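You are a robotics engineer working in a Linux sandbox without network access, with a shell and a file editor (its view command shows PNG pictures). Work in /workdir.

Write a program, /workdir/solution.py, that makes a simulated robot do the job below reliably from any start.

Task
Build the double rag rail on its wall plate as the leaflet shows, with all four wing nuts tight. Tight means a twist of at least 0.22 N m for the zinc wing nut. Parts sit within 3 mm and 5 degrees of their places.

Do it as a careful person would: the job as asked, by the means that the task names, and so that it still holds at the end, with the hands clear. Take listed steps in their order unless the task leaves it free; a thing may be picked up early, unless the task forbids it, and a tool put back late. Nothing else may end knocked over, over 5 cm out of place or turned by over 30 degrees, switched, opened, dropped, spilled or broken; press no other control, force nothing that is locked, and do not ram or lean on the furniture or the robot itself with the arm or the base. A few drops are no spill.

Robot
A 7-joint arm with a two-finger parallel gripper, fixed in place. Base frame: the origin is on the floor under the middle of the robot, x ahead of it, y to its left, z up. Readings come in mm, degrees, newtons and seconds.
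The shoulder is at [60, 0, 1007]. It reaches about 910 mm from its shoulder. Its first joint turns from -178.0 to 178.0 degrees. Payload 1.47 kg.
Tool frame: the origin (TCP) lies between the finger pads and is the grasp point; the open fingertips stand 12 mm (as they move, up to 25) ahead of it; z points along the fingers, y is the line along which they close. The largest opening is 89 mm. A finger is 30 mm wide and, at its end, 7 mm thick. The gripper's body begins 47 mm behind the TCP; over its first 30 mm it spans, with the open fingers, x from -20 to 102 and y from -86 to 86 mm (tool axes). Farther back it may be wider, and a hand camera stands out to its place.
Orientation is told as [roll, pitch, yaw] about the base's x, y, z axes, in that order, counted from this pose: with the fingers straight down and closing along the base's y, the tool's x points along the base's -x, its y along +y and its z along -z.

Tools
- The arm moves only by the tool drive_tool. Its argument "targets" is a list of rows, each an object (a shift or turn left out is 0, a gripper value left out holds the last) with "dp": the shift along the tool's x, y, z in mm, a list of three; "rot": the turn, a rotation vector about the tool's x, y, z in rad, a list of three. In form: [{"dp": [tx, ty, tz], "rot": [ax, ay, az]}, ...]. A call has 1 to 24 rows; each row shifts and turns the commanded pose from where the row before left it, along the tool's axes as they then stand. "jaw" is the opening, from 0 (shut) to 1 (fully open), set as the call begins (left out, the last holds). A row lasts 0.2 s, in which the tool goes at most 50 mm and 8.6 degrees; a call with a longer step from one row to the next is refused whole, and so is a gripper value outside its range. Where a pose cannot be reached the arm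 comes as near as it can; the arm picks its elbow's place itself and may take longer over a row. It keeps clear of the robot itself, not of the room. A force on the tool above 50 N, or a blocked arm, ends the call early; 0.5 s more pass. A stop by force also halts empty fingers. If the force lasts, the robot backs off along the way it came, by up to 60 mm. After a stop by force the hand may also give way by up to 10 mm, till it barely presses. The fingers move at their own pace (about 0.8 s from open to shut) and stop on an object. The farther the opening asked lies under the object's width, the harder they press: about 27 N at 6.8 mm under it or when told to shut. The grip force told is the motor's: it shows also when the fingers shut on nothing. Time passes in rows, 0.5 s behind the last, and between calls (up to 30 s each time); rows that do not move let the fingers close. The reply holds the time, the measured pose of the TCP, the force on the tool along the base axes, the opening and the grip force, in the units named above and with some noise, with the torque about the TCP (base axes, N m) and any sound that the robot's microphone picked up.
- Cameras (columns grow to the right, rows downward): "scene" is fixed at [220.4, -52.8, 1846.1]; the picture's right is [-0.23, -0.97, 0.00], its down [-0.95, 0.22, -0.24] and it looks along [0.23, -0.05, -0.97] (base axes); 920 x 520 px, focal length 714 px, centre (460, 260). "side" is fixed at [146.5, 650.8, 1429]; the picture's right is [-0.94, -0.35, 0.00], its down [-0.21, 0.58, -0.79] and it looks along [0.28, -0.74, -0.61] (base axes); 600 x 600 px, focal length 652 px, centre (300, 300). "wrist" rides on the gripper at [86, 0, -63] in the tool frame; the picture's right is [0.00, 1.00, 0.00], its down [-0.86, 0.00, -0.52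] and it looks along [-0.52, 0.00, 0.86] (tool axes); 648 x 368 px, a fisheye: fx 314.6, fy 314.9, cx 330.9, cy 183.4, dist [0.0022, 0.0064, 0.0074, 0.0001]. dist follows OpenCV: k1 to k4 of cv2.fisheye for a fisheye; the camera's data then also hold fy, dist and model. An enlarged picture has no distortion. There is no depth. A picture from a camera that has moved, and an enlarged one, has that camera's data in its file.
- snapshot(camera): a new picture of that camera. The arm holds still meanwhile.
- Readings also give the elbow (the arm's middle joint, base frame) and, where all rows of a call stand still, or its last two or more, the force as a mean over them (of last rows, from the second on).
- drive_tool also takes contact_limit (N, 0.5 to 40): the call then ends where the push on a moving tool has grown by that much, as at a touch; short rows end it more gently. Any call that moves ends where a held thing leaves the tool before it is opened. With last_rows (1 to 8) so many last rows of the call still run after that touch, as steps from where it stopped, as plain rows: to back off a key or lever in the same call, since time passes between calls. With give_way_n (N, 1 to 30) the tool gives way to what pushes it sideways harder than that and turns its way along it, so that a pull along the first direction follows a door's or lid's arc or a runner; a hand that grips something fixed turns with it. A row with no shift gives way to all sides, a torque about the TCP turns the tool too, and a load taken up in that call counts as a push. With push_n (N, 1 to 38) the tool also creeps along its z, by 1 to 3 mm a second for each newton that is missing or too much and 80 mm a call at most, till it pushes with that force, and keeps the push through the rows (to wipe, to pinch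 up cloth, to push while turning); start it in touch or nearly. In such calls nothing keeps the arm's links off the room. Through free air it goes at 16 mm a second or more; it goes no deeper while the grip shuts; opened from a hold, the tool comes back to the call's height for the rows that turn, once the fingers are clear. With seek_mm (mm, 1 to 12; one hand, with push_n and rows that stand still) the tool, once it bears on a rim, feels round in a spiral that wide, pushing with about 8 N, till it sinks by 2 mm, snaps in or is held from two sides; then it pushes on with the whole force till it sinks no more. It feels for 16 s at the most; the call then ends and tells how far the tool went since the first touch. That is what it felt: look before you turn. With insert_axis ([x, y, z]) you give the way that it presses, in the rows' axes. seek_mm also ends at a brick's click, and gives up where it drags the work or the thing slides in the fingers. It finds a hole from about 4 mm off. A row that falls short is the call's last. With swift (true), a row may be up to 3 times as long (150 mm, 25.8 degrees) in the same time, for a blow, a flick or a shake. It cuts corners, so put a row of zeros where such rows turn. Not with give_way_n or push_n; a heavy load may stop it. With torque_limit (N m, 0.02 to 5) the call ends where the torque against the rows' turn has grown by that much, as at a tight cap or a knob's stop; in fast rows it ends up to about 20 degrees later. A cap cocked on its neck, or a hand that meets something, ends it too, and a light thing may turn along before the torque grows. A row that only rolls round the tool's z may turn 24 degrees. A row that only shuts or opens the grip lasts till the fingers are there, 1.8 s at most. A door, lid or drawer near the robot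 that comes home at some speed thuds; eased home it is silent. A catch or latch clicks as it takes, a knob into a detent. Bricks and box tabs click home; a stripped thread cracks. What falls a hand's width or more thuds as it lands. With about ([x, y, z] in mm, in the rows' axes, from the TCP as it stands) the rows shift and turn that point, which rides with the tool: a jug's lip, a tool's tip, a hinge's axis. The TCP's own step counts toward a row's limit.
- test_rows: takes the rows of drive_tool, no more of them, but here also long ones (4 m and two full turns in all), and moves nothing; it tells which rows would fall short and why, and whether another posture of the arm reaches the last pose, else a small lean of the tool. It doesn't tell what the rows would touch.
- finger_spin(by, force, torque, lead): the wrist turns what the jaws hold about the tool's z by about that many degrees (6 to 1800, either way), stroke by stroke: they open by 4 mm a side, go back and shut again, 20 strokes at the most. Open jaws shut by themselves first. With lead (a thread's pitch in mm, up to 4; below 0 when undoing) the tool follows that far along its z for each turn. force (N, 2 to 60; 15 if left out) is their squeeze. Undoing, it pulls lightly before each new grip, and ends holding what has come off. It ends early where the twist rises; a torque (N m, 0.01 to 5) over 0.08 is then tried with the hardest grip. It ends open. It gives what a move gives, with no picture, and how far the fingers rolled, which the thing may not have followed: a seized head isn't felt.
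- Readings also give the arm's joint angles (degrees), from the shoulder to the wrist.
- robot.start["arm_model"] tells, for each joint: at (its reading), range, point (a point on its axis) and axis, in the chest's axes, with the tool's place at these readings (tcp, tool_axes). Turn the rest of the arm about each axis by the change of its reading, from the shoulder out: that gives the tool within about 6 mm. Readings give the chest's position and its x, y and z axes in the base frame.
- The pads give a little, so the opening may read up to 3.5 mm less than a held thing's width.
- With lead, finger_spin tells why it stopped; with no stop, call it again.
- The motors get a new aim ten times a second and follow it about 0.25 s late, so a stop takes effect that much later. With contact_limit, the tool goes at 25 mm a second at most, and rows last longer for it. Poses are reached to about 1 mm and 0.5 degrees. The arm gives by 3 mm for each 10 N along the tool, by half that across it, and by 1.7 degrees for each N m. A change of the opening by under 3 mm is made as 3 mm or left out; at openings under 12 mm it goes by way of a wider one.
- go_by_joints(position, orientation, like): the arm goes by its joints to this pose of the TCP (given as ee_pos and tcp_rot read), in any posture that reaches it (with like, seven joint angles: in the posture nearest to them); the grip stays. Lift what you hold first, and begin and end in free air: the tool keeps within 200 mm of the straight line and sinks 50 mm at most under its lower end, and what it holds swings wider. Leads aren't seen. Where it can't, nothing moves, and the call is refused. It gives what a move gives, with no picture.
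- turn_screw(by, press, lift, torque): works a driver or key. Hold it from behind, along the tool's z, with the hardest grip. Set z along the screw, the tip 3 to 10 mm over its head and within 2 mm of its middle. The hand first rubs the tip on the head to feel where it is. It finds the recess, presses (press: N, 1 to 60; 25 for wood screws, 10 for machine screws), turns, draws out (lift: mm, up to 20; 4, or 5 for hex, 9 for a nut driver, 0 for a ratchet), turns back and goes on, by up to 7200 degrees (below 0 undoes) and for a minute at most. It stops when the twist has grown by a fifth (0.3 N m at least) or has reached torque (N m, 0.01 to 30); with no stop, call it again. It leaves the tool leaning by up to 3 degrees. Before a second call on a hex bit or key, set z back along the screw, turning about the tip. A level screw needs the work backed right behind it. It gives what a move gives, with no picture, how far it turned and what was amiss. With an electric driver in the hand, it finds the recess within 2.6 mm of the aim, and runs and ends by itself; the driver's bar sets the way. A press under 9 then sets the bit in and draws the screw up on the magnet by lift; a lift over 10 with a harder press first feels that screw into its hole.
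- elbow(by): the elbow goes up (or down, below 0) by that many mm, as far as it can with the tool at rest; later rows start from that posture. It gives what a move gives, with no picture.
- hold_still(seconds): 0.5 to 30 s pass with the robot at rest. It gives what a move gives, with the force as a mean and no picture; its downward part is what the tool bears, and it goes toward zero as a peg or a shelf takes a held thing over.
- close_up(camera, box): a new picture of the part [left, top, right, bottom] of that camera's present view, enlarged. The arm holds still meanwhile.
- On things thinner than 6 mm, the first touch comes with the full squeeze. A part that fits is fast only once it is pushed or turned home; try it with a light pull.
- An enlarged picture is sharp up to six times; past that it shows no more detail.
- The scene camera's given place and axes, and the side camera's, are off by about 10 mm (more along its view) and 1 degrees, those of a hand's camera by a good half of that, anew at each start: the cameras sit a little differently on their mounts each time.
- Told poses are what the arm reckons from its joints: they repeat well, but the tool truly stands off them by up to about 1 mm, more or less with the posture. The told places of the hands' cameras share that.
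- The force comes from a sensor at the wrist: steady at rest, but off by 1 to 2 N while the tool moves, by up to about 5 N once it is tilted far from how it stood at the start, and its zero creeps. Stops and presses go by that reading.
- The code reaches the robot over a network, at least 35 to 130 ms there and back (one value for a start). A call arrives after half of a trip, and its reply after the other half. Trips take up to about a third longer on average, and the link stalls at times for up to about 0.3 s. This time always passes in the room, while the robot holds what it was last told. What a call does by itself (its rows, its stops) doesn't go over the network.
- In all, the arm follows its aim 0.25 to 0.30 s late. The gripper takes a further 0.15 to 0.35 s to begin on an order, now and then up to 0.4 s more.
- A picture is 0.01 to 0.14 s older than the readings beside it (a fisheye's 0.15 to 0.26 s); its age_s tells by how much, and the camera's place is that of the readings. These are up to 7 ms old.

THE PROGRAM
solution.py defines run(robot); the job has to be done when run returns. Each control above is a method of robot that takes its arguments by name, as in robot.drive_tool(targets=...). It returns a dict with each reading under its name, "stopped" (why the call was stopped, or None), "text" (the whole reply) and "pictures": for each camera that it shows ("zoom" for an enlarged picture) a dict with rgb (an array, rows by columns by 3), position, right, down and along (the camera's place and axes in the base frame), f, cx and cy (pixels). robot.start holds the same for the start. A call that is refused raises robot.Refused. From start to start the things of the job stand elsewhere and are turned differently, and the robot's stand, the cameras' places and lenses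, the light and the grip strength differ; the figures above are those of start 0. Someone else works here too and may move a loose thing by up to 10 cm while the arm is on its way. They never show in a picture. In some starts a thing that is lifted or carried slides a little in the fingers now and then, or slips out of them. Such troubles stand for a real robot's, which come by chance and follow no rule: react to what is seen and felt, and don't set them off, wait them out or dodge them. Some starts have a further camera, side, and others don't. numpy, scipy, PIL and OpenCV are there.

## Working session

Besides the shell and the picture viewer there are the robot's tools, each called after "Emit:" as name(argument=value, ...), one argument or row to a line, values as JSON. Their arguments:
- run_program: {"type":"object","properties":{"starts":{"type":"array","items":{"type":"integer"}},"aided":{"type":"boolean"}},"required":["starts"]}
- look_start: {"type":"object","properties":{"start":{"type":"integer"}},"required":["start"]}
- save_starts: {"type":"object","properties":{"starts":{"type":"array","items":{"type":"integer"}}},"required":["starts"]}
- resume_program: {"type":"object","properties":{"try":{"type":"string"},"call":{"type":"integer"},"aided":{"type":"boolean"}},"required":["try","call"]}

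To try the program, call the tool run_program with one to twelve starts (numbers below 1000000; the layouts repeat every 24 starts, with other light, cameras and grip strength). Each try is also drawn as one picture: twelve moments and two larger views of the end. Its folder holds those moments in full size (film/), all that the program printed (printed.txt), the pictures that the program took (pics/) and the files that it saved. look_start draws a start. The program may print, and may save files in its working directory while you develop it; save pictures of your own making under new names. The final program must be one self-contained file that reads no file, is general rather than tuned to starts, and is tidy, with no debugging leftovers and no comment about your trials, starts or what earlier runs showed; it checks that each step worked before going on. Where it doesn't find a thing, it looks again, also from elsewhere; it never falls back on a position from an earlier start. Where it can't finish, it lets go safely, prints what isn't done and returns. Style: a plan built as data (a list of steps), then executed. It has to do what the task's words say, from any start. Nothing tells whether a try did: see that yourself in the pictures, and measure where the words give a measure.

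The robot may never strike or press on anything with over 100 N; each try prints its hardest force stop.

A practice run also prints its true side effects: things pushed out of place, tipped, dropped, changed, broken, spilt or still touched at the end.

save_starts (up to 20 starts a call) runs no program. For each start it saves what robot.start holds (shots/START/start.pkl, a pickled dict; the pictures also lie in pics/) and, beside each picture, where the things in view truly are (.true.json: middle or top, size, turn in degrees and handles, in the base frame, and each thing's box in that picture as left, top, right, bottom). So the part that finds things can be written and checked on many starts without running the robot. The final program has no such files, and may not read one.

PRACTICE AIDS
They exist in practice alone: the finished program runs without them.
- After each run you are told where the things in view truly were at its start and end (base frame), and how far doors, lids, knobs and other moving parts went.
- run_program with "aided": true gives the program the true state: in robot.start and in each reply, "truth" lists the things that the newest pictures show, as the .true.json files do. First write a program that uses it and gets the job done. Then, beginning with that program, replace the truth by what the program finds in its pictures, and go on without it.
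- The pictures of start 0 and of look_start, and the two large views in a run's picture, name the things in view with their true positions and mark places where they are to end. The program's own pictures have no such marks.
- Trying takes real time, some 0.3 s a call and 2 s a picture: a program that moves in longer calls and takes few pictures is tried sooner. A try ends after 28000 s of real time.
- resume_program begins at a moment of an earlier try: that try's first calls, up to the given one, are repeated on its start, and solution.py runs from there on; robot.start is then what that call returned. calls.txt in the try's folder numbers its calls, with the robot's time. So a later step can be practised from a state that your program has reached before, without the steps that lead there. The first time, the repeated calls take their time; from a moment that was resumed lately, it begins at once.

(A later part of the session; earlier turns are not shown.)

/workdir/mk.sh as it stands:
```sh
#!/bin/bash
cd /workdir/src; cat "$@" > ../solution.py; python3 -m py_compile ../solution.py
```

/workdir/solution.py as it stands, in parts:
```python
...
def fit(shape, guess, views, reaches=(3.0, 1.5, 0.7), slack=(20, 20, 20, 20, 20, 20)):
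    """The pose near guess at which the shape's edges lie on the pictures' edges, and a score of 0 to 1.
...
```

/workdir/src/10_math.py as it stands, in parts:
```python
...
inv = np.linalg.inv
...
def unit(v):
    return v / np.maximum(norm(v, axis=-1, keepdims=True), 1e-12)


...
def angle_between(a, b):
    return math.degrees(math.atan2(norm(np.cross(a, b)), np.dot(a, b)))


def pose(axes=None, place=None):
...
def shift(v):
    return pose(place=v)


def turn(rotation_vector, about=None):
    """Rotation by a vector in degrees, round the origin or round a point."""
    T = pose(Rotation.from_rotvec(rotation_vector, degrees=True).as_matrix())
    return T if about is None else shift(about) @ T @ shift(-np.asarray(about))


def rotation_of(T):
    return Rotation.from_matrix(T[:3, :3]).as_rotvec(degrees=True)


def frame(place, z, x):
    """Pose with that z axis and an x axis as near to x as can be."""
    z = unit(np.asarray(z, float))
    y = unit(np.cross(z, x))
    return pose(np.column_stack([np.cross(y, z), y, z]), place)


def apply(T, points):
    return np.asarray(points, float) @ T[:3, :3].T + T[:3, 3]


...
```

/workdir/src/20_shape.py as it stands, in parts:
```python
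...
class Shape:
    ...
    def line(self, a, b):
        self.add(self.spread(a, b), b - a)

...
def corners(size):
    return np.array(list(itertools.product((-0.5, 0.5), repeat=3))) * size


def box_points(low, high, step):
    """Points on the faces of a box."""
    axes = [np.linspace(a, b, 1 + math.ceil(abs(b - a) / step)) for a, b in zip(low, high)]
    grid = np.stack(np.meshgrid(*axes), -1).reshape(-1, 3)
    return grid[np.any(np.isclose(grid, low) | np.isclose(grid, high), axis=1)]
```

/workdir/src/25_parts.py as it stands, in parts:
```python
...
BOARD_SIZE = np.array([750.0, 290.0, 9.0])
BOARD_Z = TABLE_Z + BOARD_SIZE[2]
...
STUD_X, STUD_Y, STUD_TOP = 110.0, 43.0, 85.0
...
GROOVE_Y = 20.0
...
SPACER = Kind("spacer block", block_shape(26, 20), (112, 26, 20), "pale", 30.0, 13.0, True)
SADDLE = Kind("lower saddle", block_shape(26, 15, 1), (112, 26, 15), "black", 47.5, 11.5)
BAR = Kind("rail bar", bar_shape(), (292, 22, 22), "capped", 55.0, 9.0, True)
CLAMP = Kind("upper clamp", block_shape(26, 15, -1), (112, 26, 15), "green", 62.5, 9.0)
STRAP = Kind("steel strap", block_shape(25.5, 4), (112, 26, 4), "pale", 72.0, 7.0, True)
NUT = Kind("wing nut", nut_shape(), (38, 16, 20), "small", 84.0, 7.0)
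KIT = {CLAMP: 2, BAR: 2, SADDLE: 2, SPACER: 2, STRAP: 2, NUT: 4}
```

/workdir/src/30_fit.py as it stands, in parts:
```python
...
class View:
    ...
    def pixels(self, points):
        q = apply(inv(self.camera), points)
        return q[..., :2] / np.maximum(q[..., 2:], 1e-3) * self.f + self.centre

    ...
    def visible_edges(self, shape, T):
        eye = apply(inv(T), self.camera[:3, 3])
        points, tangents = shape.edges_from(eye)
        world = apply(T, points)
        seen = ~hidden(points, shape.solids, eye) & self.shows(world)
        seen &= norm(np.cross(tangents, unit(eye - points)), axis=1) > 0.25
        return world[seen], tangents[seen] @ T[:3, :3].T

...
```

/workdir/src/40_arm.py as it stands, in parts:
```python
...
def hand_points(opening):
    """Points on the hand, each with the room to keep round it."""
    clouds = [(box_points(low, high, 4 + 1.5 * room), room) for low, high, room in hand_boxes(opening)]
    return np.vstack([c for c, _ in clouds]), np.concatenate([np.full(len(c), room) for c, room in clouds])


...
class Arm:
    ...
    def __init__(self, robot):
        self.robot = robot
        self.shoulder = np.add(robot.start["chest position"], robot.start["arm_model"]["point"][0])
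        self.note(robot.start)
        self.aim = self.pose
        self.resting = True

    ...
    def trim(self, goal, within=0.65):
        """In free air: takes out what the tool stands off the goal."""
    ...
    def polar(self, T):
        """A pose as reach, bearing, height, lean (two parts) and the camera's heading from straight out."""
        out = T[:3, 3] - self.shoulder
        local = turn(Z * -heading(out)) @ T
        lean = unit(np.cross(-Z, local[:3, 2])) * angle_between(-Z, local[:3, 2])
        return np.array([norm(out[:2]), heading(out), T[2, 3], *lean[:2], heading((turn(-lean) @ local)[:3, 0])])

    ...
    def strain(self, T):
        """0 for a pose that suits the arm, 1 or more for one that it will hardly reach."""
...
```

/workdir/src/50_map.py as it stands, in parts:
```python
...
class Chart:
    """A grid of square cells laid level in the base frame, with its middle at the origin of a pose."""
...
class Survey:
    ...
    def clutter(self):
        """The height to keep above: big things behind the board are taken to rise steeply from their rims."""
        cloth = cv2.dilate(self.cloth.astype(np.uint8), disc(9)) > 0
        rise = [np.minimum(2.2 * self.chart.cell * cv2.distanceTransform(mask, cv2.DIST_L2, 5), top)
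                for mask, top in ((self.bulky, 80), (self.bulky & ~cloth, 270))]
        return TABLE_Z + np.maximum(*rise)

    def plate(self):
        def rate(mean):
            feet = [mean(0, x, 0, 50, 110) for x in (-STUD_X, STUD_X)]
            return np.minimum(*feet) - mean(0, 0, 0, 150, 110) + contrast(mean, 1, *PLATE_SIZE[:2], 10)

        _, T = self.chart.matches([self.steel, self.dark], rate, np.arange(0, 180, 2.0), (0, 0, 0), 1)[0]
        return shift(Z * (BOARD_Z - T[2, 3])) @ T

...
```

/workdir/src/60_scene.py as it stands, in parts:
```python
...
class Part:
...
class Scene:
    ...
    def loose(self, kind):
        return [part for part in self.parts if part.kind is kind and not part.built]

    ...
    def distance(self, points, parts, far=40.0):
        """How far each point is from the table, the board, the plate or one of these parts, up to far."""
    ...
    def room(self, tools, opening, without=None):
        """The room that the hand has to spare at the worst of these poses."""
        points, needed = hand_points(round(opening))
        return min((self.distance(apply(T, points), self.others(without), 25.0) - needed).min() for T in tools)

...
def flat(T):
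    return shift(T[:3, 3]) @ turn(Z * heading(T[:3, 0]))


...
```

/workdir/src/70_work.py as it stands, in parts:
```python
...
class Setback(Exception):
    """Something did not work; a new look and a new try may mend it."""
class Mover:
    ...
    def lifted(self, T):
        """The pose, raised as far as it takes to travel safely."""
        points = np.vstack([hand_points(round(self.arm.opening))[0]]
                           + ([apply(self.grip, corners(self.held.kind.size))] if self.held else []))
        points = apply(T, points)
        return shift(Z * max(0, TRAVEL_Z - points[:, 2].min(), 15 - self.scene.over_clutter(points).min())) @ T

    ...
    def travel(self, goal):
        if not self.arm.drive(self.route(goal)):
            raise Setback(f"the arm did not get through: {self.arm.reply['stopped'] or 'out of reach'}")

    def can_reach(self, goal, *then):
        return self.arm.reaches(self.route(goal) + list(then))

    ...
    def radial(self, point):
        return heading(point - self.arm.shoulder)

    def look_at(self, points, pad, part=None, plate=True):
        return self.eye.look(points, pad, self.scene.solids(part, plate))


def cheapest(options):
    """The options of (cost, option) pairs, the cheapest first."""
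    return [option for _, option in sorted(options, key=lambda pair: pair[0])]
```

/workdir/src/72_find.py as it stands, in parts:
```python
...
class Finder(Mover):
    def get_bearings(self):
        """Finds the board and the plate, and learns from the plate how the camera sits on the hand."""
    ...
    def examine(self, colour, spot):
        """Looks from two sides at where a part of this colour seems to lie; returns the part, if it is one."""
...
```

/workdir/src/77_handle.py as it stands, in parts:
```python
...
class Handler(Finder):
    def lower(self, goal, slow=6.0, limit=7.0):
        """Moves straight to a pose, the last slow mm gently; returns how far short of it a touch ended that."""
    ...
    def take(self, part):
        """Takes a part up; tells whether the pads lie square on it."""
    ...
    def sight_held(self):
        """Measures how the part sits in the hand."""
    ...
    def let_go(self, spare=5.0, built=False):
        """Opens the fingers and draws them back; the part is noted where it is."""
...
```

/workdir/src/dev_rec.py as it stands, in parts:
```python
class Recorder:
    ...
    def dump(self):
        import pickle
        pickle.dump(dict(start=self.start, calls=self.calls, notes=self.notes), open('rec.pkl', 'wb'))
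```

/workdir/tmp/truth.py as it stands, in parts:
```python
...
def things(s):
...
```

```bash
cd /workdir; cat src/70_work.py src/72_find.py src/75_grasp.py src/77_handle.py; cat tmp/lib.py; cat src/dev_rec.py
```

```text
# ---------------------------------------------------------------------------
# Getting about
# ---------------------------------------------------------------------------

TRAVEL_Z = BOARD_Z + 103.0      # nothing of the hand or its load travels lower
LOOK_DISTANCE = 220.0


class Setback(Exception):
    """Something did not work; a new look and a new try may mend it."""


class Mover:
    def __init__(self, robot):
        self.arm = Arm(robot)
        self.eye = Eye(self.arm)
        self.scene = Scene()
        self.held = None        # the part in the hand
        self.grip = None        # its pose in the tool's frame

    def lifted(self, T):
        """The pose, raised as far as it takes to travel safely."""
        points = np.vstack([hand_points(round(self.arm.opening))[0]]
                           + ([apply(self.grip, corners(self.held.kind.size))] if self.held else []))
        points = apply(T, points)
        return shift(Z * max(0, TRAVEL_Z - points[:, 2].min(), 15 - self.scene.over_clutter(points).min())) @ T

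    def route(self, goal):
        """Up, round and down."""
        start = self.arm.aim
        high = self.lifted(start)
        marks = [start, high] + [self.lifted(T) for T in self.arm.swing(high, self.lifted(goal))] + [goal]
        legs = [straight(a, b, 45.0, 8.4) for a, b in zip(marks, marks[1:]) if not np.allclose(a, b)]
        return sum(legs, []) or [goal]

    def travel(self, goal):
        if not self.arm.drive(self.route(goal)):
            raise Setback(f"the arm did not get through: {self.arm.reply['stopped'] or 'out of reach'}")

    def can_reach(self, goal, *then):
        return self.arm.reaches(self.route(goal) + list(then))

    def travel_to_one_of(self, goals):
        for goal in itertools.islice((T for T in goals if self.arm.strain(T) < 1.2), 12):
            if self.can_reach(goal):
                return self.travel(goal)
        raise Setback("no place to look from is in reach")

    def go_and_face(self, point, camera_heading, distance=LOOK_DISTANCE, tip=0.0):
        """Brings the camera before a point, if it can with this heading and the tool tipped so far toward it."""
        out = bearing(self.radial(point))
        options = []
        for swerve, outward, back in itertools.product((0, 20, -20, 45, -45, 90, -90, 180), (0, 15, 30, -15), (0, 40)):
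            angle = camera_heading + swerve
            lean = np.cross(bearing(angle), Z) * tip + np.cross(out, Z) * outward
            T = self.eye.station(point, distance + back, angle, lean)
            high = self.lifted(T)
            cost = abs(swerve) / 60 + abs(outward) / 30 + back / 60 + 3 * self.arm.strain(high)
            options.append((cost + (high[2, 3] - T[2, 3]) / 15, high))
        self.travel_to_one_of(cheapest(options))

    def radial(self, point):
        return heading(point - self.arm.shoulder)

    def look_at(self, points, pad, part=None, plate=True):
        return self.eye.look(points, pad, self.scene.solids(part, plate))


def cheapest(options):
    """The options of (cost, option) pairs, the cheapest first."""
    return [option for _, option in sorted(options, key=lambda pair: pair[0])]


# ---------------------------------------------------------------------------
# Finding the board, the plate and the parts
# ---------------------------------------------------------------------------

GOOD_FIT = 0.42


class Finder(Mover):
    def get_bearings(self):
        """Finds the board and the plate, and learns from the plate how the camera sits on the hand."""
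        for angle in (10, -20, 40):
            point = self.arm.shoulder * [1, 1, 0] + bearing(angle) * 400 + Z * BOARD_Z
            self.travel_to_one_of(self.eye.overhead(point, height, angle) for height in (520, 470))
            score, board = find_board(self.eye.look(point, 700), self.arm.shoulder)
            if score > 0.55:
                break
        else:
            raise Setback("the board is not to be seen")
        board = facing_away(board)
        views = self.tiles(board)
        survey = Survey(views, board)
        self.scene.chart, self.scene.clutter = survey.chart, survey.clutter()
        self.scene.plate = self.calibrate(facing_away(survey.plate()))
        for view in views:
            view.camera = view.tool @ self.eye.mount
        guesses = [board @ shift([x, y, 0]) @ turn(Z * yaw)
                   for x in (-27, -9, 9, 27) for y in (-12, 12) for yaw in (-2, 0, 2)]
        self.scene.board, _ = search(BOARD, guesses, views, 0, len(guesses), (14, 9, 6, 4, 2.5, 1.5),
                                     slack=(60, 60, 0.01, 0.01, 0.01, 10))
        self.take_stock(views)

    def tiles(self, board, y=10.0):
        """Views straight down on the board, from end to end."""
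        views, away = [], heading(board[:3, 1])
        for x in (-345, -115, 115, 345):
            point = apply(board, [x, y, 0])
            self.travel_to_one_of(self.eye.overhead(point, height, away + swerve)
                                  for height in (450, 390) for swerve in (0, 25, -25))
            views.append(self.eye.look(point, 270))
        return views

    def calibrate(self, plate):
        side = min((-1, 1), key=lambda s: norm(apply(plate, X * s * STUD_X) - self.arm.shoulder))
        foot = shift([side * STUD_X, 0, 45])
        sightings = []
        for angle, tip in ((0, 28), (-100, 0), (-90, 28), (0, 0), (90, 28), (100, 0)):
            point = (plate @ foot)[:3, 3]
            self.go_and_face(point, heading(plate[:3, 1]) + angle, 215, tip)
            view = self.eye.look(point, 85)
            guesses = [T @ turn(Z * yaw, foot[:3, 3]) for T in along_sight(plate, view, range(-48, 49, 6))
                       for yaw in (-2.5, 0, 2.5)]
            seen, score = search(PLATE, guesses, [view], 35, 10)
            if score > 0.55:
                sightings.append((view.tool, inv(view.camera) @ seen))
        while len(sightings) >= 4:
            plate, misses = self.eye.calibrate(sightings, apply(foot, corners((55, 100, 60))))
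            if misses.max() < 0.8:
                return plate
            del sightings[misses.argmax()]
        raise Setback("the wall plate is not to be seen clearly")

    def take_stock(self, views):
        """Finds the loose parts: spots on the tiles, each then looked at closely."""
        scene = self.scene
        survey = Survey(views, scene.board)
        scene.chart, scene.clutter = survey.chart, survey.clutter()
        before = [part for part in scene.parts if not part.built]
        scene.parts = [part for part in scene.parts if part.built]
        for x in (-STUD_X, STUD_X):
            survey.strike(apply(scene.plate @ shift([x, 0, 52]), corners((56, 116, 66))), views)
        for part in scene.parts:
            survey.strike(part.outline, views)
        for colour in dict.fromkeys(kind.colour for kind in KIT):
            wanted = sum(count for kind, count in KIT.items() if kind.colour == colour)
            for spot in survey.spots(colour, wanted + 3):
                if sum(part.kind.colour == colour for part in scene.parts) >= wanted:
                    break
                part = self.examine(colour, spot)
                if part and all(norm(part.place - other.place) > 8 for other in scene.parts):
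                    scene.parts.append(part)
                    survey.strike(part.outline, views)

    def examine(self, colour, spot):
        """Looks from two sides at where a part of this colour seems to lie; returns the part, if it is one."""
        point, radial = spot[:3, 3], self.radial(spot[:3, 3])
        size = next(kind.size for kind in KIT if kind.colour == colour)
        lengthwise = radial + wrap(2 * (heading(spot[:3, 0]) - radial)) / 2
        across = lengthwise - math.copysign(75, lengthwise - radial)
        stations = {"small": ((radial - 35, LOOK_DISTANCE, 20), (radial + 45, LOOK_DISTANCE, 0)),
                    "capped": ((lengthwise, 300, 25), (across, 300, 0))
                    }.get(colour, ((lengthwise, LOOK_DISTANCE, 15), (across, LOOK_DISTANCE, 0)))
        views = []
        for station in stations:
            self.go_and_face(point, *station)
            views.append(self.look_at(apply(spot, corners(size)), 15))
        part, score = self.scene.identify(colour, spot, views, 14)
        LOG("examine", part.kind.name, score, part.pose, views, part.kind.shape)
        return part if score > GOOD_FIT else None

    def sight_plate(self, point, pad=75.0):
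        """Measures the plate afresh from where the hand is; tells whether it was seen."""
        view = self.look_at(point, pad, self.held, plate=False)
        if self.held:
            view.solids += self.held.kind.shape.solids_at(view.tool @ self.grip)
        slack = (10, 10, 0.5, 0.15, 0.15, 3)
        T, score = max(fit(PLATE, self.scene.plate, [view], FINE[1:], slack),
                       search(PLATE, [self.scene.plate], [view], 12, slack=slack), key=lambda found: found[1])
        LOG("plate", "", score, T, [view], PLATE, self.scene.plate)
        if score > 0.5:
            self.scene.move_plate(T)
        return score > 0.5


# ---------------------------------------------------------------------------
# Choosing a grasp
# ---------------------------------------------------------------------------

@dataclass
class Hold:
    """A way to take a part, but for how deep the fingers go and how wide they open."""
    axes: np.ndarray        # of the tool
    centre: np.ndarray      # a point in the middle plane of the pads
    closing: np.ndarray     # the normal of the faces that the pads meet
    square: bool = True     # whether the pads meet them flat


@dataclass
class Grasp:
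    tool: np.ndarray
    opening: float
    width: float
    square: bool


def square_to(closing, down):
    """The tool's axes for closing along one vector and pointing as near along another as can be."""
    down = unit(down - closing * np.dot(down, closing))
    return pose(np.column_stack([np.cross(closing, down), closing, down]))


def long_holds(part):
    """Holds across a block or a bar, with their costs."""
    if part.kind is BAR:
        closing, slides = levelled(part.pose)[:3, 1], (0, -20, 20, -45, 45)
        rolls = {0: 0, -10: 0.1, 10: 0.1, -20: 0.3, 20: 0.3}
    else:
        closing, slides = min(part.pose[:3, 1:3].T, key=lambda axis: abs(axis[2])), (0, -14, 14, -28, 28, -42, 42)
        rolls = {0: 0, -9: 2.0, 9: 2.0, -17: 2.6, 17: 2.6, -25: 3.4, 25: 3.4}
    along = part.pose[:3, 0]
    down = np.cross(along, closing) * -np.sign(np.cross(along, closing)[2])
    for side, pitch, roll, slide in itertools.product((1, -1), (0, -10, 10, -20, 20, -30, 30), rolls, slides):
        axes = square_to(side * closing, down) @ turn(Y * pitch) @ turn(X * roll)
        yield (abs(pitch) / 25 + rolls[roll] + abs(slide) / 50,
               Hold(axes, part.place + along * slide, closing, part.kind is BAR or not roll))


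def nut_holds(part):
    """An upright nut is taken by its hub, any other by its wing tips with the camera on the wings' side."""
    wings, faces, axis = part.pose[:3, :3].T
    upright = axis[2] > 0.9
    for side, pitch in itertools.product((1, -1), (0, -10, 10, -20, 20, -30, 30)):
        if upright:
            axes = square_to(side * faces, -axis) @ turn(Y * pitch)
            yield abs(pitch) / 5, Hold(axes, part.place, faces, not pitch)
        elif abs(wings[2]) < 0.6:
            for swivel, (inset, cost) in itertools.product((0, -12, 12), ((8, 0), (0, 0.8))):
                axes = square_to(side * wings, -Z) @ turn(Y * pitch) @ turn(Z * swivel)
                to_stand = angle_between(-axes[:3, 2], axis)
                wrong_side = np.dot(axes[:3, 0], axis) < 0
                yield (abs(to_stand - 75) / 40 + abs(swivel) / 12 + cost + 3 * wrong_side,
                       Hold(axes, part.place + axis * 4.5 + axes[:3, 0] * inset, wings, False))
    out = np.cross(unit(part.place * [1, 1, 0]), Z)
    for angle, lean, slide in itertools.product(range(0, 360, 15), (0, 12, 24, -12), (0, -9, 9)):
        axes = turn(out * lean) @ upright_tool(None, angle)
        askew = min(angle_between(axes[:3, 1], sign * line) for sign in (1, -1) for line in (wings, faces, axis))
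        yield (4 + askew / 15 + abs(lean) / 20 + abs(slide) / 15,
               Hold(axes, part.place + axes[:3, 0] * slide, axes[:3, 1], False))


def fit_fingers(scene, part, hold):
    """The best grasp of this hold for which the hand has room, and what it falls short of the ideal."""
    skin = (apply(part.pose, part.kind.skin) - hold.centre) @ hold.axes[:3, :3]
    column = skin[np.abs(skin[:, 0]) < 16]
    out = column @ (hold.closing @ hold.axes[:3, :3])
    rim = max(column[side * out > (side * out).max() - 0.35, 2].min() for side in (1, -1))
    for bite in np.arange(part.kind.bite, 3.4, -1.25):
        between = column[column[:, 2] < rim + bite, 1]
        middle, width = (between.max() + between.min()) / 2, np.ptp(between)
        tool = shift(hold.centre) @ hold.axes @ shift([0, middle, rim + bite - tip_reach(width)])
        if scene.room([tool], width, part) < 0:
            continue
        for spare in (6.0, 4.0, 2.5):
            way = [tool @ shift(-Z * back) for back in (0, 8, 20, 40, HOVER)]
            if scene.room(way, width + 2 * spare, part) >= 0:
                shortfall = 1.5 * (1 - bite / part.kind.bite) ** 2 * 4 + (6 - spare) / 8
                return shortfall, Grasp(tool, width + 2 * spare, width, hold.square)
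    return None


HOVER = 55.0    # from how far the fingers come in


def grasps(scene, arm, part, count=10):
    """The best grasps for a part, by cost."""
    holds = [(cost + 2.5 * strain ** 2 + 0.1 * abs(arm.polar(T)[5]) / 90, hold)
             for cost, hold in (nut_holds if part.kind is NUT else long_holds)(part)
             for T in [shift(hold.centre) @ hold.axes @ shift(-Z * 20)]
             for strain in [arm.strain(T)] if strain < 1.15]
    found = []
    for cost, hold in sorted(holds, key=lambda pair: pair[0]):
        if sum(total <= cost for total, _ in found) >= count:
            break
        fitted = fit_fingers(scene, part, hold)
        if fitted:
            found.append((cost + fitted[0], fitted[1]))
    return cheapest(found)


# ---------------------------------------------------------------------------
# Taking parts up and setting them down
# ---------------------------------------------------------------------------

class Handler(Finder):
    def lower(self, goal, slow=6.0, limit=7.0):
        """Moves straight to a pose, the last slow mm gently; returns how far short of it a touch ended that."""
        way = goal[:3, 3] - self.arm.aim[:3, 3]
        poses = straight(self.arm.aim, goal, 1.0)
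        if norm(way) > slow + 2:
            near = shift(-unit(way) * slow) @ goal
            poses = straight(self.arm.aim, near, 3.5) + straight(near, goal, 1.0)
        if self.arm.drive(poses, contact_limit=limit):
            return 0.0
        return max(float(np.dot(goal[:3, 3] - self.arm.pose[:3, 3], unit(way))), 0.01)

    def back_off(self, distance):
        self.arm.line(self.arm.aim @ shift(-Z * distance), 10.0)

    def take(self, part):
        """Takes a part up; tells whether the pads lie square on it."""
        arm = self.arm
        for grasp in grasps(self.scene, arm, part)[:25]:
            if self.can_reach(grasp.tool @ shift(-Z * HOVER), grasp.tool):
                break
        else:
            raise Setback(f"there is no way to take the {part.kind.name}")
        grip = inv(grasp.tool) @ part.pose
        LOG("grasp", f"open {grasp.opening:.0f} width {grasp.width:.0f} square {grasp.square} polar {arm.polar(grasp.tool).round()}", 0, grip)
        arm.drive(straight(arm.aim, self.lifted(arm.aim), 30.0), jaw=grasp.opening / FULL_OPENING)
        self.travel(grasp.tool @ shift(-Z * HOVER))
        view = self.look_at(np.clip(part.outline, part.place - 65, part.place + 65), 8, part)
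        slack = (2, 2, 1, 1.5, 1.5, 2) if part.kind is not BAR else (1, 1, 1, 0.3, 0.3, 0.5)
        T, score = fit(part.kind.shape, part.pose, [view], FINE[1:], slack)
        LOG("hover", part.kind.name, score, T, [view], part.kind.shape, part.pose)
        if score < 0.8 * GOOD_FIT:
            raise Setback(f"the {part.kind.name} is not where it was")
        if part.kind is not BAR:
            part.pose = T
        tool = shift(T[:3, 3] - apply(grasp.tool, grip[:3, 3])) @ grasp.tool
        if self.lower(tool) > 1.5:
            self.back_off(HOVER)
            raise Setback(f"the fingers met something beside the {part.kind.name}")
        arm.jaws(0)
        LOG("shut", f"width {arm.opening} force {arm.reply['grip_force']} {arm.reply['contact_force']}", 0, inv(arm.pose) @ part.pose)
        if not 0.55 * grasp.width - 3.5 < arm.opening < grasp.width + 4:
            arm.jaws(grasp.opening)
            self.back_off(HOVER)
            raise Setback(f"the fingers missed the {part.kind.name}")
        self.held, self.grip = part, inv(arm.pose) @ part.pose
        self.scene.parts.remove(part)
        arm.line(shift(Z * 12) @ arm.aim, 3.0)
        self.travel(self.lifted(arm.aim))
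        return grasp.square

    def sight_held(self):
        """Measures how the part sits in the hand."""
        kind = self.held.kind
        self.arm.rest()
        if self.arm.opening < 2.5:
            name, self.held = kind.name, None
            raise Setback(f"the {name} slipped out of the fingers")
        expected = self.arm.pose @ self.grip
        view = self.eye.look(apply(expected, corners(np.minimum(kind.size, 112))), 6)
        rolls = [expected @ turn(axis * angle) for axis in (X, Y) for angle in (-14, -7, 7, 14)]
        slack = (8, 8, 8, 10, 10, 10) if kind is not BAR else (1, 1, 3, 3, 3, 3)
        T, score = fit(kind.shape, expected, [view], FINE[1:], slack)
        other, better = search(kind.shape, [expected] + rolls, [view], 8, 9, slack=slack)
        if better > score + 0.03:
            T, score = other, better
        LOG("held", kind.name, score, inv(view.tool) @ T, [view], kind.shape, self.grip, T)
        if score > 0.8 * GOOD_FIT:
            self.grip = inv(view.tool) @ T
        return score > 0.8 * GOOD_FIT

    def let_go(self, spare=5.0, built=False):
        """Opens the fingers and draws them back; the part is noted where it is."""
        part, self.held = self.held, None
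        part.pose, part.built = self.arm.pose @ self.grip, built
        self.scene.parts.append(part)
        self.arm.jaws(self.arm.opening + 2 + 2 * spare)
        self.back_off(30)
        return part

    def berths(self, attitudes):
        """Free places on the board for the held part in one of these attitudes (with costs), as poses of the tool."""
        scene, kind = self.scene, self.held.kind
        options = []
        for cost, attitude in attitudes:
            rest = -apply(attitude, kind.skin)[:, 2].min()
            for x, y in itertools.product(range(-330, 331, 30), range(-105, 106, 30)):
                place = apply(scene.board, [x, y, rest])
                reach = norm((place - self.arm.shoulder)[:2])
                for yaw in range(0, 360, 30):
                    T = shift(place) @ turn(Z * (self.radial(place) + yaw)) @ attitude
                    options.append((cost + abs(reach - 460) / 200, T))
        return options


import sys, pickle, glob, time, os
sys.path.insert(0,'/workdir/tmp')
from sheet import sheet
from truth import things
for f in sorted(glob.glob('/workdir/src/[1-8][0-9]_*.py')): exec(compile(open(f).read(),f,'exec'))
np.set_printoptions(precision=2,suppress=True,linewidth=200)
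def draw(view, items, gain=1.3):
    im=np.clip(view.rgb*gain,0,255).astype(np.uint8).copy()
    for shape,T in items:
        p,_=view.visible_edges(shape,T)
        for u in view.pixels(p): cv2.circle(im,(int(u[0]*16),int(u[1]*16)),16,(0,255,255),-1,cv2.LINE_AA,4)
    return im
def label(im,t):
    cv2.putText(im,t,(5,28),cv2.FONT_HERSHEY_SIMPLEX,0.9,(255,255,0),2); return im
def true_board(s):
    S=[np.array(t['centre']) for t in things(s%24) if t['name']=='steel strap']; u=unit(S[0]-S[1]); m=(S[0]+S[1])/2
    v=np.cross(Z,u); v*=np.sign(v@m); return frame(m+72*v-Z*11,Z,np.cross(v,Z))

def load(path):
    R=pickle.load(open(path if path.endswith('.pkl') else path+'/rec.pkl','rb'))
    return R
class FakeRobot:
    def __init__(s,start): s.start=start
def picture_of(R,i):
    p=dict(R['calls'][i][2]['pictures']['zoom']); p['rgb']=cv2.imdecode(p['rgb'],1); return p
def eye_of(R):
    A=Arm(FakeRobot(R['start'])); return A,Eye(A)
def view_of(R,note,E,blockers=()):
    i,tool,op=note[:3]
    return View(picture_of(R,i),tool,E.mount,[*hand_shape(op).solids_at(tool),*blockers])
def start_no(p): return int(p.rstrip('/').split('start')[-1])
class Recorder:
    """Development only: records every call so that a run can be replayed offline."""
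    def __init__(self, robot):
        self._robot, self.start, self.Refused = robot, robot.start, robot.Refused
        self.calls, self.notes = [], []
    def __getattr__(self, name):
        def call(**k):
            r = getattr(self._robot, name)(**k)
            slim = dict(r)
            slim['pictures'] = {c: {**p, 'rgb': cv2.imencode('.png', p['rgb'])[1]} for c, p in r.get('pictures', {}).items()}
            self.calls.append((name, k, slim))
            return r
        return call
    def dump(self):
        import pickle
        pickle.dump(dict(start=self.start, calls=self.calls, notes=self.notes), open('rec.pkl', 'wb'))
```

View /workdir/start0/pics/000_scene.png

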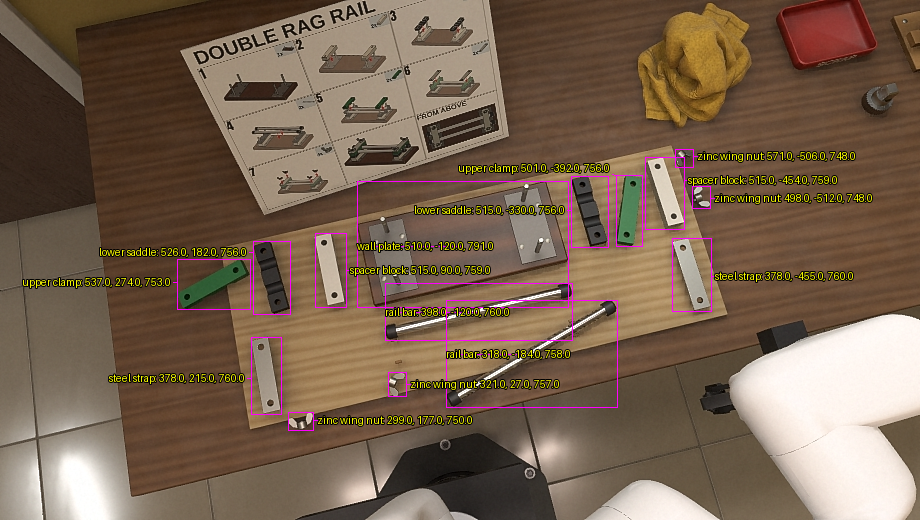

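```bash
cd /workdir; ls; ls runs; ls shots | head -40; cat tmp/truth.py; cat src/e5.py; cat runs/008_start24/printed.txt | head -60; python3 - <<'E'
import sys; sys.path.insert(0,'tmp')
from truth import things
for t in things(0): print(t)
E
```

```text
__pycache__
mk.sh
pics
runs
shots
solution.py
src
start0
tmp
003_start0
004_start0
005_start0
006_start0
007_start10
007_start3
008_start24
008_start25
008_start26
008_start28
008_start29
008_start30
008_start31
008_start35
008_start39
008_start41
008_start42
008_start45
0
1
10
11
12
13
14
15
16
17
18
19
2
20
21
22
23
3
4
5
6
7
8
9
import json,glob
def things(s):
    out=[]
    for c in ['scene','side','wrist']:
        try: T=json.load(open(f'/workdir/shots/{s}/pics/000_{c}.true.json'))['things']
        except FileNotFoundError: continue
        for t in T:
            if not any(o['name']==t['name'] and o['centre']==t['centre'] for o in out): out.append(t)
    return out
def run(robot):
    rec = Recorder(robot)
    try: collect(rec)
    finally: rec.dump()
def collect(robot):
    W = Worker(robot); A, E = W.arm, W.eye
    def tag(*a): robot.notes.append((len(robot.calls) - 1, A.pose.copy(), A.opening, *a))
    P = A.shoulder * [1, 1, 0] + bearing(10) * 400 + Z * BOARD_Z
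    W.travel(E.overhead(P, 520, 10)); v = E.look(P, 700); tag('overview')
    F = find_boards(v, A.shoulder); B = facing_away(F[0][1]); print([round(f[0], 2) for f in F], B[:3, 3].round(), round(heading(B[:3, 0])))
    T = {}
    def gather(r):
        for t in r.get('truth', []): T[t['name']] = t
    gather(robot.start)
    for u in (-345, -115, 115, 345):
        W.tiles(B, [(u, 10)]); tag('survey', B); gather(robot.calls[-1][2])
    pl = T['wall plate']
    PL = facing_away(shift(np.array(pl['centre']) - Z * 42) @ turn(Z * pl['yaw']))
    c = apply(PL, [STUD_X, 0, 45]); away = heading(PL[:3, 1])
    for h, tip in ((0, 28), (-100, 0), (-90, 28), (90, 28), (100, 0)):
        W.go_and_face(c, away + h, 215, tip); E.look(c, 80); tag('plate', PL)
[0.76, 0.51, 0.5] [ 448. -112.  749.] -90
{'name': 'wall plate', 'centre': [510.0, -120.0, 791.0], 'size': [310.0, 135.0, 85.0], 'yaw': -90.0, 'tilt': 0, 'foot_top_z': [749.0, 834.0], 'box': [357, 181, 568, 307]}
{'name': 'spacer block', 'centre': [515.0, 90.0, 759.0], 'size': [26.0, 112.0, 20.0], 'yaw': -90.0, 'tilt': 0, 'foot_top_z': [749.0, 769.0], 'box': [315, 233, 346, 307]}
{'name': 'lower saddle', 'centre': [526.0, 182.0, 756.0], 'size': [26.0, 112.0, 15.0], 'yaw': -85.0, 'tilt': 0, 'foot_top_z': [749.0, 764.0], 'box': [253, 241, 290, 314]}
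{'name': 'upper clamp', 'centre': [537.0, 274.0, 753.0], 'size': [26.0, 112.0, 15.0], 'yaw': -165.0, 'tilt': 6, 'foot_top_z': [740.0, 767.0], 'box': [177, 259, 250, 309]}
{'name': 'steel strap', 'centre': [378.0, 215.0, 760.0], 'size': [26.0, 112.0, 4.0], 'yaw': -90.0, 'tilt': 0, 'foot_top_z': [758.0, 762.0], 'box': [251, 337, 281, 414]}
{'name': 'rail bar', 'centre': [398.0, -120.0, 760.0], 'size': [292.0, 22.0, 22.0], 'yaw': -90.0, 'tilt': 0, 'foot_top_z': [749.0, 771.0], 'box': [385, 283, 572, 340]}
{'name': 'spacer block', 'centre': [515.0, -454.0, 759.0], 'size': [26.0, 112.0, 20.0], 'yaw': -90.0, 'tilt': 0, 'foot_top_z': [749.0, 769.0], 'box': [645, 157, 684, 229]}
{'name': 'lower saddle', 'centre': [515.0, -330.0, 756.0], 'size': [26.0, 112.0, 15.0], 'yaw': -90.0, 'tilt': 0, 'foot_top_z': [749.0, 764.0], 'box': [571, 176, 608, 247]}
{'name': 'upper clamp', 'centre': [501.0, -392.0, 756.0], 'size': [26.0, 112.0, 15.0], 'yaw': -113.0, 'tilt': 0, 'foot_top_z': [749.0, 764.0], 'box': [616, 175, 642, 246]}
{'name': 'steel strap', 'centre': [378.0, -455.0, 760.0], 'size': [26.0, 112.0, 4.0], 'yaw': -90.0, 'tilt': 0, 'foot_top_z': [758.0, 762.0], 'box': [672, 238, 711, 311]}
{'name': 'rail bar', 'centre': [318.0, -184.0, 758.0], 'size': [292.0, 22.0, 22.0], 'yaw': -73.0, 'tilt': 22, 'foot_top_z': [741.0, 774.0], 'box': [446, 300, 617, 407]}
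{'name': 'zinc wing nut', 'centre': [299.0, 177.0, 750.0], 'size': [38.0, 16.0, 20.0], 'yaw': 93.0, 'tilt': 78, 'foot_top_z': [740.0, 760.0], 'box': [288, 412, 313, 430]}
{'name': 'zinc wing nut', 'centre': [321.0, 27.0, 757.0], 'size': [38.0, 16.0, 20.0], 'yaw': -35.0, 'tilt': 90, 'foot_top_z': [743.0, 770.0], 'box': [388, 372, 406, 396]}
{'name': 'zinc wing nut', 'centre': [571.0, -506.0, 748.0], 'size': [38.0, 16.0, 20.0], 'yaw': -58.0, 'tilt': 99, 'foot_top_z': [734.0, 762.0], 'box': [675, 149, 693, 167]}
{'name': 'zinc wing nut', 'centre': [498.0, -512.0, 748.0], 'size': [38.0, 16.0, 20.0], 'yaw': 7.0, 'tilt': 90, 'foot_top_z': [740.0, 756.0], 'box': [692, 186, 710, 208]}
```

```bash
cd /workdir; python3 - <<'E'
import re
s=open('src/77_handle.py').read()
i=s.index('    def berths(')
s=s[:i]+'''    def is_free(self, place, size):
        """Whether a patch of this size round a level pose is on the board, with room for fingers beside it."""
        half = np.array([size[0], size[1], 0]) / 2
        if np.any(np.abs(apply(inv(self.scene.board) @ place, corners(2 * half))[:, :2]) > BOARD_SIZE[:2] / 2 - 8):
            return False
        rim = half + [8, 14, 0]
        return self.scene.distance(apply(place, box_points(Z * 7 - rim, Z * 7 + rim, 8)), self.scene.parts).min() > 6.9

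    def berths(self):
        """Poses of the tool that set the held part down on the board, as nearly right side up as can be."""
        arm, kind = self.arm, self.held.kind
        along, _, up = self.grip[:3, :3].T
        back = -Z if kind is NUT else unit(along * along[2] - Z)
        up = back if kind is BAR else -up if kind.two_sided and np.dot(up, back) < 0 else up
        size = (50, 50) if kind is NUT else (kind.size[0], 40)
        options = []
        for short in np.arange(0, angle_between(up, back) + 8, 8):
            axes = inv(frame(None, apply(turn(unit(np.cross(up, back)) * short), up), along))
            drop = apply(axes @ self.grip, kind.skin)[:, 2].min()
            tool = shift(-apply(axes, self.grip[:3, 3]) * [1, 1, 0] - Z * drop) @ axes
            for reach, yaw in itertools.product(range(300, 601, 25), range(0, 360, 15)):
                place = shift([reach, 0, self.scene.board[2, 3]]) @ turn(Z * yaw)
                T = shift(arm.shoulder * [1, 1, 0]) @ place @ tool
                if arm.strain(T) < 0.8 and (apply(T, hand_points(40)[0])[:, 2].min() > BOARD_Z):
                    options.append((short / 12 + abs(reach - 450) / 200 + 3 * arm.strain(T), (place, tool)))
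        here = self.radial(arm.pose[:3, 3])
        for place, tool in cheapest(options):
            for swing in sorted(range(-120, 121, 4), key=abs):
                spot = shift(arm.shoulder * [1, 1, 0]) @ turn(Z * (here + swing)) @ place
                if self.is_free(spot, size):
                    yield spot @ tool

    def set_down(self):
        """Sets the held part down on a free place of the board, and returns it."""
        roomy = (T for T in self.berths() if self.scene.room(
            [T, T @ shift(-Z * 30), shift(Z * 30) @ T, shift(Z * 70) @ T], self.arm.opening + 10) >= 0)
        for T in itertools.islice(roomy, 40):
            if self.can_reach(shift(Z * 15) @ T, T):
                LOG("berth", str(self.arm.polar(T).round()), 0, T @ self.grip)
                self.travel(shift(Z * 15) @ T)
                LOG("short", "", self.lower(shift(-Z * 0.5) @ T, limit=4.0), self.arm.pose)
                return self.let_go(3.0)
        raise Setback(f"there is no place to set the {self.held.kind.name} down")


'''
open('src/77_handle.py','w').write(s)
E
cat > src/80_build.py <<'E'
# ---------------------------------------------------------------------------
# Building parts in
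# ---------------------------------------------------------------------------

def seats(kind, spot):
    """The poses, in the plate's frame, in which a part sits rightly at this spot."""
    T = shift([*spot, kind.level]) @ turn(Z * (0 if kind is BAR else 90))
    return [T @ turn(Z * yaw) @ turn(X * flip) for yaw in (0, 180) for flip in (0, 180)[:1 + kind.two_sided]]


def over_studs(kind):
    """How high above its seat a part clears the studs."""
    return STUD_TOP - kind.level + kind.size[2] / 2


class Builder(Handler):
    def tool_for(self, seat, height=0.0):
        return self.scene.plate @ shift(Z * height) @ seat @ inv(self.grip)

    def release_height(self, seat):
        """How near to its seat the fingers have room to bring the held part, or None."""
        width = self.arm.opening + 1.5
        for height in np.arange(0, 8.0):
            T = self.tool_for(seat, height)
            if min(self.scene.room([T], width), self.scene.room([T, T @ shift(-Z * 30)], width + 8)) >= -0.2:
                return height
        return None

    def seat_for_held(self, spot):
        """The seat that the held part can be brought to as it is held now, or None."""
        kind = self.held.kind
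        if abs(self.grip[1, 1]) < math.cos(math.radians(4)):
            return None
        options = [(self.arm.strain(T) + abs(self.arm.polar(T)[5]) / 300, seat) for seat in seats(kind, spot)
                   for T in [self.tool_for(seat)] if T[2, 2] < -0.8]
        for seat in cheapest(options):
            if (self.release_height(seat) is not None
                    and self.can_reach(self.tool_for(seat, over_studs(kind) + 15), self.tool_for(seat))):
                return seat
        return None

    def pick(self, kind):
        """The loose part of this kind that is easiest to take."""
        parts = self.scene.loose(kind)
        if not parts:
            raise Setback(f"no {kind.name} is to be seen")
        return max(parts, key=lambda part: part.place[2] + 10 * abs(part.pose[2, 2]) * (kind is NUT))

    def fetch(self, kind, suits):
        """Takes a part up, and sets it down and takes it anew until suits() gives something, which it returns."""
        part = self.pick(kind)
        for _ in range(5):
            self.take(part)
            self.sight_held()
            way = suits()
            if way is not None:
                return way
            part = self.find_again(self.set_down())
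        raise Setback(f"the {kind.name} does not come to lie well in the hand")

    def line_up(self, seat):
        """Measures the held part and the plate from close by, and brings the part over its seat."""
        kind = self.held.kind
        high = self.lifted(self.tool_for(seat, over_studs(kind)))
        aside = self.scene.plate[:3, 0] * -math.copysign(55, seat[0, 3]) if kind is not BAR else np.zeros(3)
        self.travel(self.lifted(shift(aside) @ high))
        if not self.sight_held():
            raise Setback(f"the {kind.name} is not to be seen in the hand")
        foot = self.scene.plate @ shift([seat[0, 3] or math.copysign(STUD_X, -np.dot(high[:3, 0], self.scene.plate[:3, 0])), 0, 52])
        if not self.sight_plate(apply(foot, corners((55, 115, 66))), 5):
            raise Setback("the wall plate is not where it was")
        self.arm.line(self.lifted(self.tool_for(seat, over_studs(kind))))
        self.arm.line(self.tool_for(seat, over_studs(kind) + 3))
        self.arm.trim(self.tool_for(seat, over_studs(kind) + 3))
        LOG("lined", "", 0, inv(self.tool_for(seat, over_studs(kind) + 3)) @ self.arm.pose)

    def install(self, kind, spot):
        seat = self.fetch(kind, lambda: self.seat_for_held(spot))
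        self.line_up(seat)
        height = self.release_height(seat) or 0.0
        short = self.lower(self.tool_for(seat, over_studs(kind) - 4), slow=8, limit=5.0)
        LOG("entered", str(self.arm.reply["contact_force"]), short, inv(self.tool_for(seat)) @ self.arm.pose)
        if short:
            self.arm.line(shift(Z * 15) @ self.arm.aim)
            raise Setback(f"the {kind.name} did not go over the studs")
        short = self.lower(self.tool_for(seat, height), slow=4, limit=9.0)
        LOG("seated", f"h {height} {self.arm.reply['contact_force']}", short, inv(self.tool_for(seat)) @ self.arm.pose)
        part = self.let_go(3.0, built=True)
        self.arm.line(self.lifted(shift(Z * 40) @ self.arm.aim))
        view = self.look_at(np.clip(part.outline, part.place - 65, part.place + 65), 12, part)
        T, score = fit(kind.shape, self.scene.plate @ seat, [view], FINE)
        LOG("check", kind.name, score, inv(self.scene.plate @ seat) @ T, [view], kind.shape, None, T)
        part.pose = self.scene.plate @ seat


E
python3 - <<'E'
s=open('/workdir/src/72_find.py').read()
s=s.replace('''    def sight_plate(''','''    def find_again(self, part):
        """Looks anew at a part that may have moved a little."""
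        self.scene.parts.remove(part)
        found = self.examine(part.kind.colour, flat(part.pose))
        if not found or found.kind is not part.kind:
            raise Setback(f"the {part.kind.name} is not where it was")
        self.scene.parts.append(found)
        return found

    def sight_plate(''')
open('/workdir/src/72_find.py','w').write(s)
s=open('/workdir/src/77_handle.py').read()
s=s.replace('''        self.held, self.grip = part, inv(arm.pose) @ part.pose
''','''        self.held, self.grip = part, inv(arm.pose) @ part.pose
        if part.kind is BAR:
            self.grip = frame(self.grip[:3, 3], self.grip[2, 0] * self.grip[:3, 0] - Z, self.grip[:3, 0])
''')
open('/workdir/src/77_handle.py','w').write(s)
E
cat > src/dev_log.py <<'E'
import pickle, base64, time, traceback
np.set_printoptions(precision=1, suppress=True, linewidth=200)
DEV = dict(n=0, calls=0, t=0, log=open('log.txt', 'w'), pics=True)
class Counted:
    def __init__(self, robot):
        self._robot, self.start, self.Refused = robot, robot.start, robot.Refused
    def __getattr__(self, name):
        def call(**k):
            DEV['calls'] += 1
            r = getattr(self._robot, name)(**k)
            DEV['t'] = r.get('t', DEV['t'])
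            if r.get('stopped') or name in ('finger_spin',) or 'heard' in r['text'] or 'sound' in r['text'] or DEV.get('verbose'):
                SAY('   call', DEV['calls'], name, {a: b for a, b in k.items() if a != 'targets'}, r['text'][:600].replace('\n', ' | '))
            return r
        return call
def SAY(*a):
    print(*a, file=DEV['log'], flush=True)
def six(T):
    return f"{T[:3, 3]} {rotation_of(T)}"
def LOG(tag, name, score, T, views=(), shape=None, old=None, drawn=None):
    DEV['n'] += 1
    extra = '' if old is None else f" moved {T[:3, 3] - old[:3, 3]} {rotation_of(T @ inv(old))}"
    SAY(f"{DEV['n']:3d} c{DEV['calls']} t{DEV['t']:.0f} {tag} {name} {score:.2f} {six(T)}{extra}")
    if views and DEV['pics']:
        ims = []
        for view in views:
            im = np.clip(view.rgb * 1.2, 0, 255).astype(np.uint8).copy()
            p, _ = view.visible_edges(shape, T if drawn is None else drawn)
            for u in view.pixels(p): cv2.circle(im, (int(u[0] * 16), int(u[1] * 16)), 16, (0, 255, 255), -1, cv2.LINE_AA, 4)
            ims.append(cv2.resize(im, (int(im.shape[1] * 600 / im.shape[0]), 600), interpolation=cv2.INTER_AREA))
        cv2.imwrite(f"L{DEV['n']:03d}_{tag}.jpg", np.hstack(ims)[..., ::-1])
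KINDS = {k.name: k for k in KIT}
def CHECKPOINT(B, tag):
    s = B.scene
    state = dict(calls=DEV['calls'], tag=tag, start={k: v for k, v in B.arm.robot.start.items() if k in ('chest position', 'arm_model')},
                 lens={k: (np.zeros((368, 648, 0)) if k == 'rgb' else v) for k, v in B.eye.lens.items()}, told=B.eye.told_mount, mount=B.eye.mount, aim=B.arm.aim,
                 board=s.board, plate=s.plate, parts=[(p.kind.name, p.pose, p.built) for p in s.parts],
                 chart=s.chart.T, clutter=s.clutter.astype(np.float16), held=B.held and B.held.kind.name, grip=B.grip)
    pickle.dump(state, open(f'state_{tag}.pkl', 'wb'))
    SAY('== checkpoint', tag, 'call', DEV['calls'])
def RESTORE(cls, robot, state):
    robot.start = {**robot.start, **state['start'], 'pictures': {'wrist': state['lens']}}
    B = cls(robot)
    B.eye.told_mount, B.eye.mount, B.arm.aim, B.arm.resting = state['told'], state['mount'], state['aim'], False
    s = B.scene
    s.board, s.plate, s.parts = state['board'], state['plate'], [Part(KINDS[n], T, b) for n, T, b in state['parts']]
    s.chart, s.clutter = Chart(state['chart'], (1200, 560), 1.5), state['clutter'].astype(np.float32)
    B.held, B.grip = state['held'] and Part(KINDS[state['held']], np.eye(4)), state['grip']
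    DEV['calls'] = state['calls']
    return B
E
cat > src/e6.py <<'E'
def run(robot):
    B = Builder(Counted(robot))
    try:
        B.get_bearings(); CHECKPOINT(B, 'found')
        i = 0
        for kind in (SPACER, SADDLE, BAR, CLAMP, STRAP):
            for side in (-1, 1):
                B.install(kind, (0, side * GROOVE_Y) if kind is BAR else (side * STUD_X, 0))
                i += 1; CHECKPOINT(B, str(i))
    except Exception:
        SAY(traceback.format_exc()); print(traceback.format_exc()[-400:])
E
cat > mkd.sh <<'E'
#!/bin/bash
cd /workdir; ./mk.sh $(cd src; ls [1-8][0-9]_*.py) dev_log.py "$@"
E
chmod +x mkd.sh; ./mkd.sh e6.py
```

```text
(no output)
```

Emit:
run_program(
  starts=[0],
)

```text
start 0: the program ran to its end; ended at 379 s after 311 calls; force stops 0; side effects: none; picture: runs/009_start0/film.png
truly, at the start (base frame, mm): wall plate middle [510.0, -120.0, 791.0], turned -90.0 degrees; spacer block middle [515.0, 90.0, 759.0], turned -90.0 degrees; lower saddle middle [526.0, 182.0, 756.0], turned -85.0 degrees; upper clamp middle [537.0, 274.0, 753.0], turned -165.0 degrees; steel strap middle [378.0, 215.0, 760.0], turned -90.0 degrees; rail bar middle [398.0, -120.0, 760.0], turned -90.0 degrees; spacer block middle [515.0, -454.0, 759.0], turned -90.0 degrees; lower saddle middle [515.0, -330.0, 756.0], turned -90.0 degrees; upper clamp middle [501.0, -392.0, 756.0], turned -113.0 degrees; steel strap middle [378.0, -455.0, 760.0], turned -90.0 degrees; rail bar middle [318.0, -184.0, 758.0], turned -73.0 degrees; zinc wing nut middle [299.0, 177.0, 750.0], turned 93.0 degrees; zinc wing nut middle [321.0, 27.0, 757.0], turned -35.0 degrees; zinc wing nut middle [571.0, -506.0, 748.0], turned -58.0 degrees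; zinc wing nut middle [498.0, -512.0, 748.0], turned 7.0 degrees
truly, at the end (base frame, mm): wall plate middle [510.0, -120.0, 791.0], turned -90.0 degrees; spacer block middle [511.0, -10.0, 780.0], turned -90.0 degrees; lower saddle middle [511.0, -10.0, 797.0], turned -90.0 degrees; upper clamp middle [537.0, 274.0, 753.0], turned -165.0 degrees; steel strap middle [378.0, 215.0, 760.0], turned -90.0 degrees; rail bar middle [491.0, -114.0, 808.0], turned -90.0 degrees; spacer block middle [511.0, -231.0, 780.0], turned -90.0 degrees; lower saddle middle [511.0, -231.0, 797.0], turned -90.0 degrees; upper clamp middle [501.0, -392.0, 756.0], turned -113.0 degrees; steel strap middle [378.0, -455.0, 760.0], turned -90.0 degrees; rail bar middle [317.0, -184.0, 758.0], turned -74.0 degrees; zinc wing nut middle [299.0, 177.0, 750.0], turned 93.0 degrees; zinc wing nut middle [321.0, 27.0, 757.0], turned -35.0 degrees; zinc wing nut middle [571.0, -506.0, 748.0], turned -58.0 degrees; zinc wing nut middle [498.0, -512.0, 748.0], turned 7.0 degrees; rail board middle [450.0, -120.0, 749.0], turned -90.0 degrees
^^^^^^^^^^^^^^^^^^^^^^^^^^^^^^^^^^^^^^^^^^^^^^^^^^^^^^
  File "solution.py", line 1509, in install
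    seat = self.fetch(kind, lambda: self.seat_for_held(spot))
  File "solution.py", line 1484, in fetch
    self.take(part)
    ~~~~~~~~~^^^^^^
  File "solution.py", line 1337, in take
    raise Setback(f"the {part.kind.name} is not where it was")
<run_path>.Setback: the rail bar is not where it was
```

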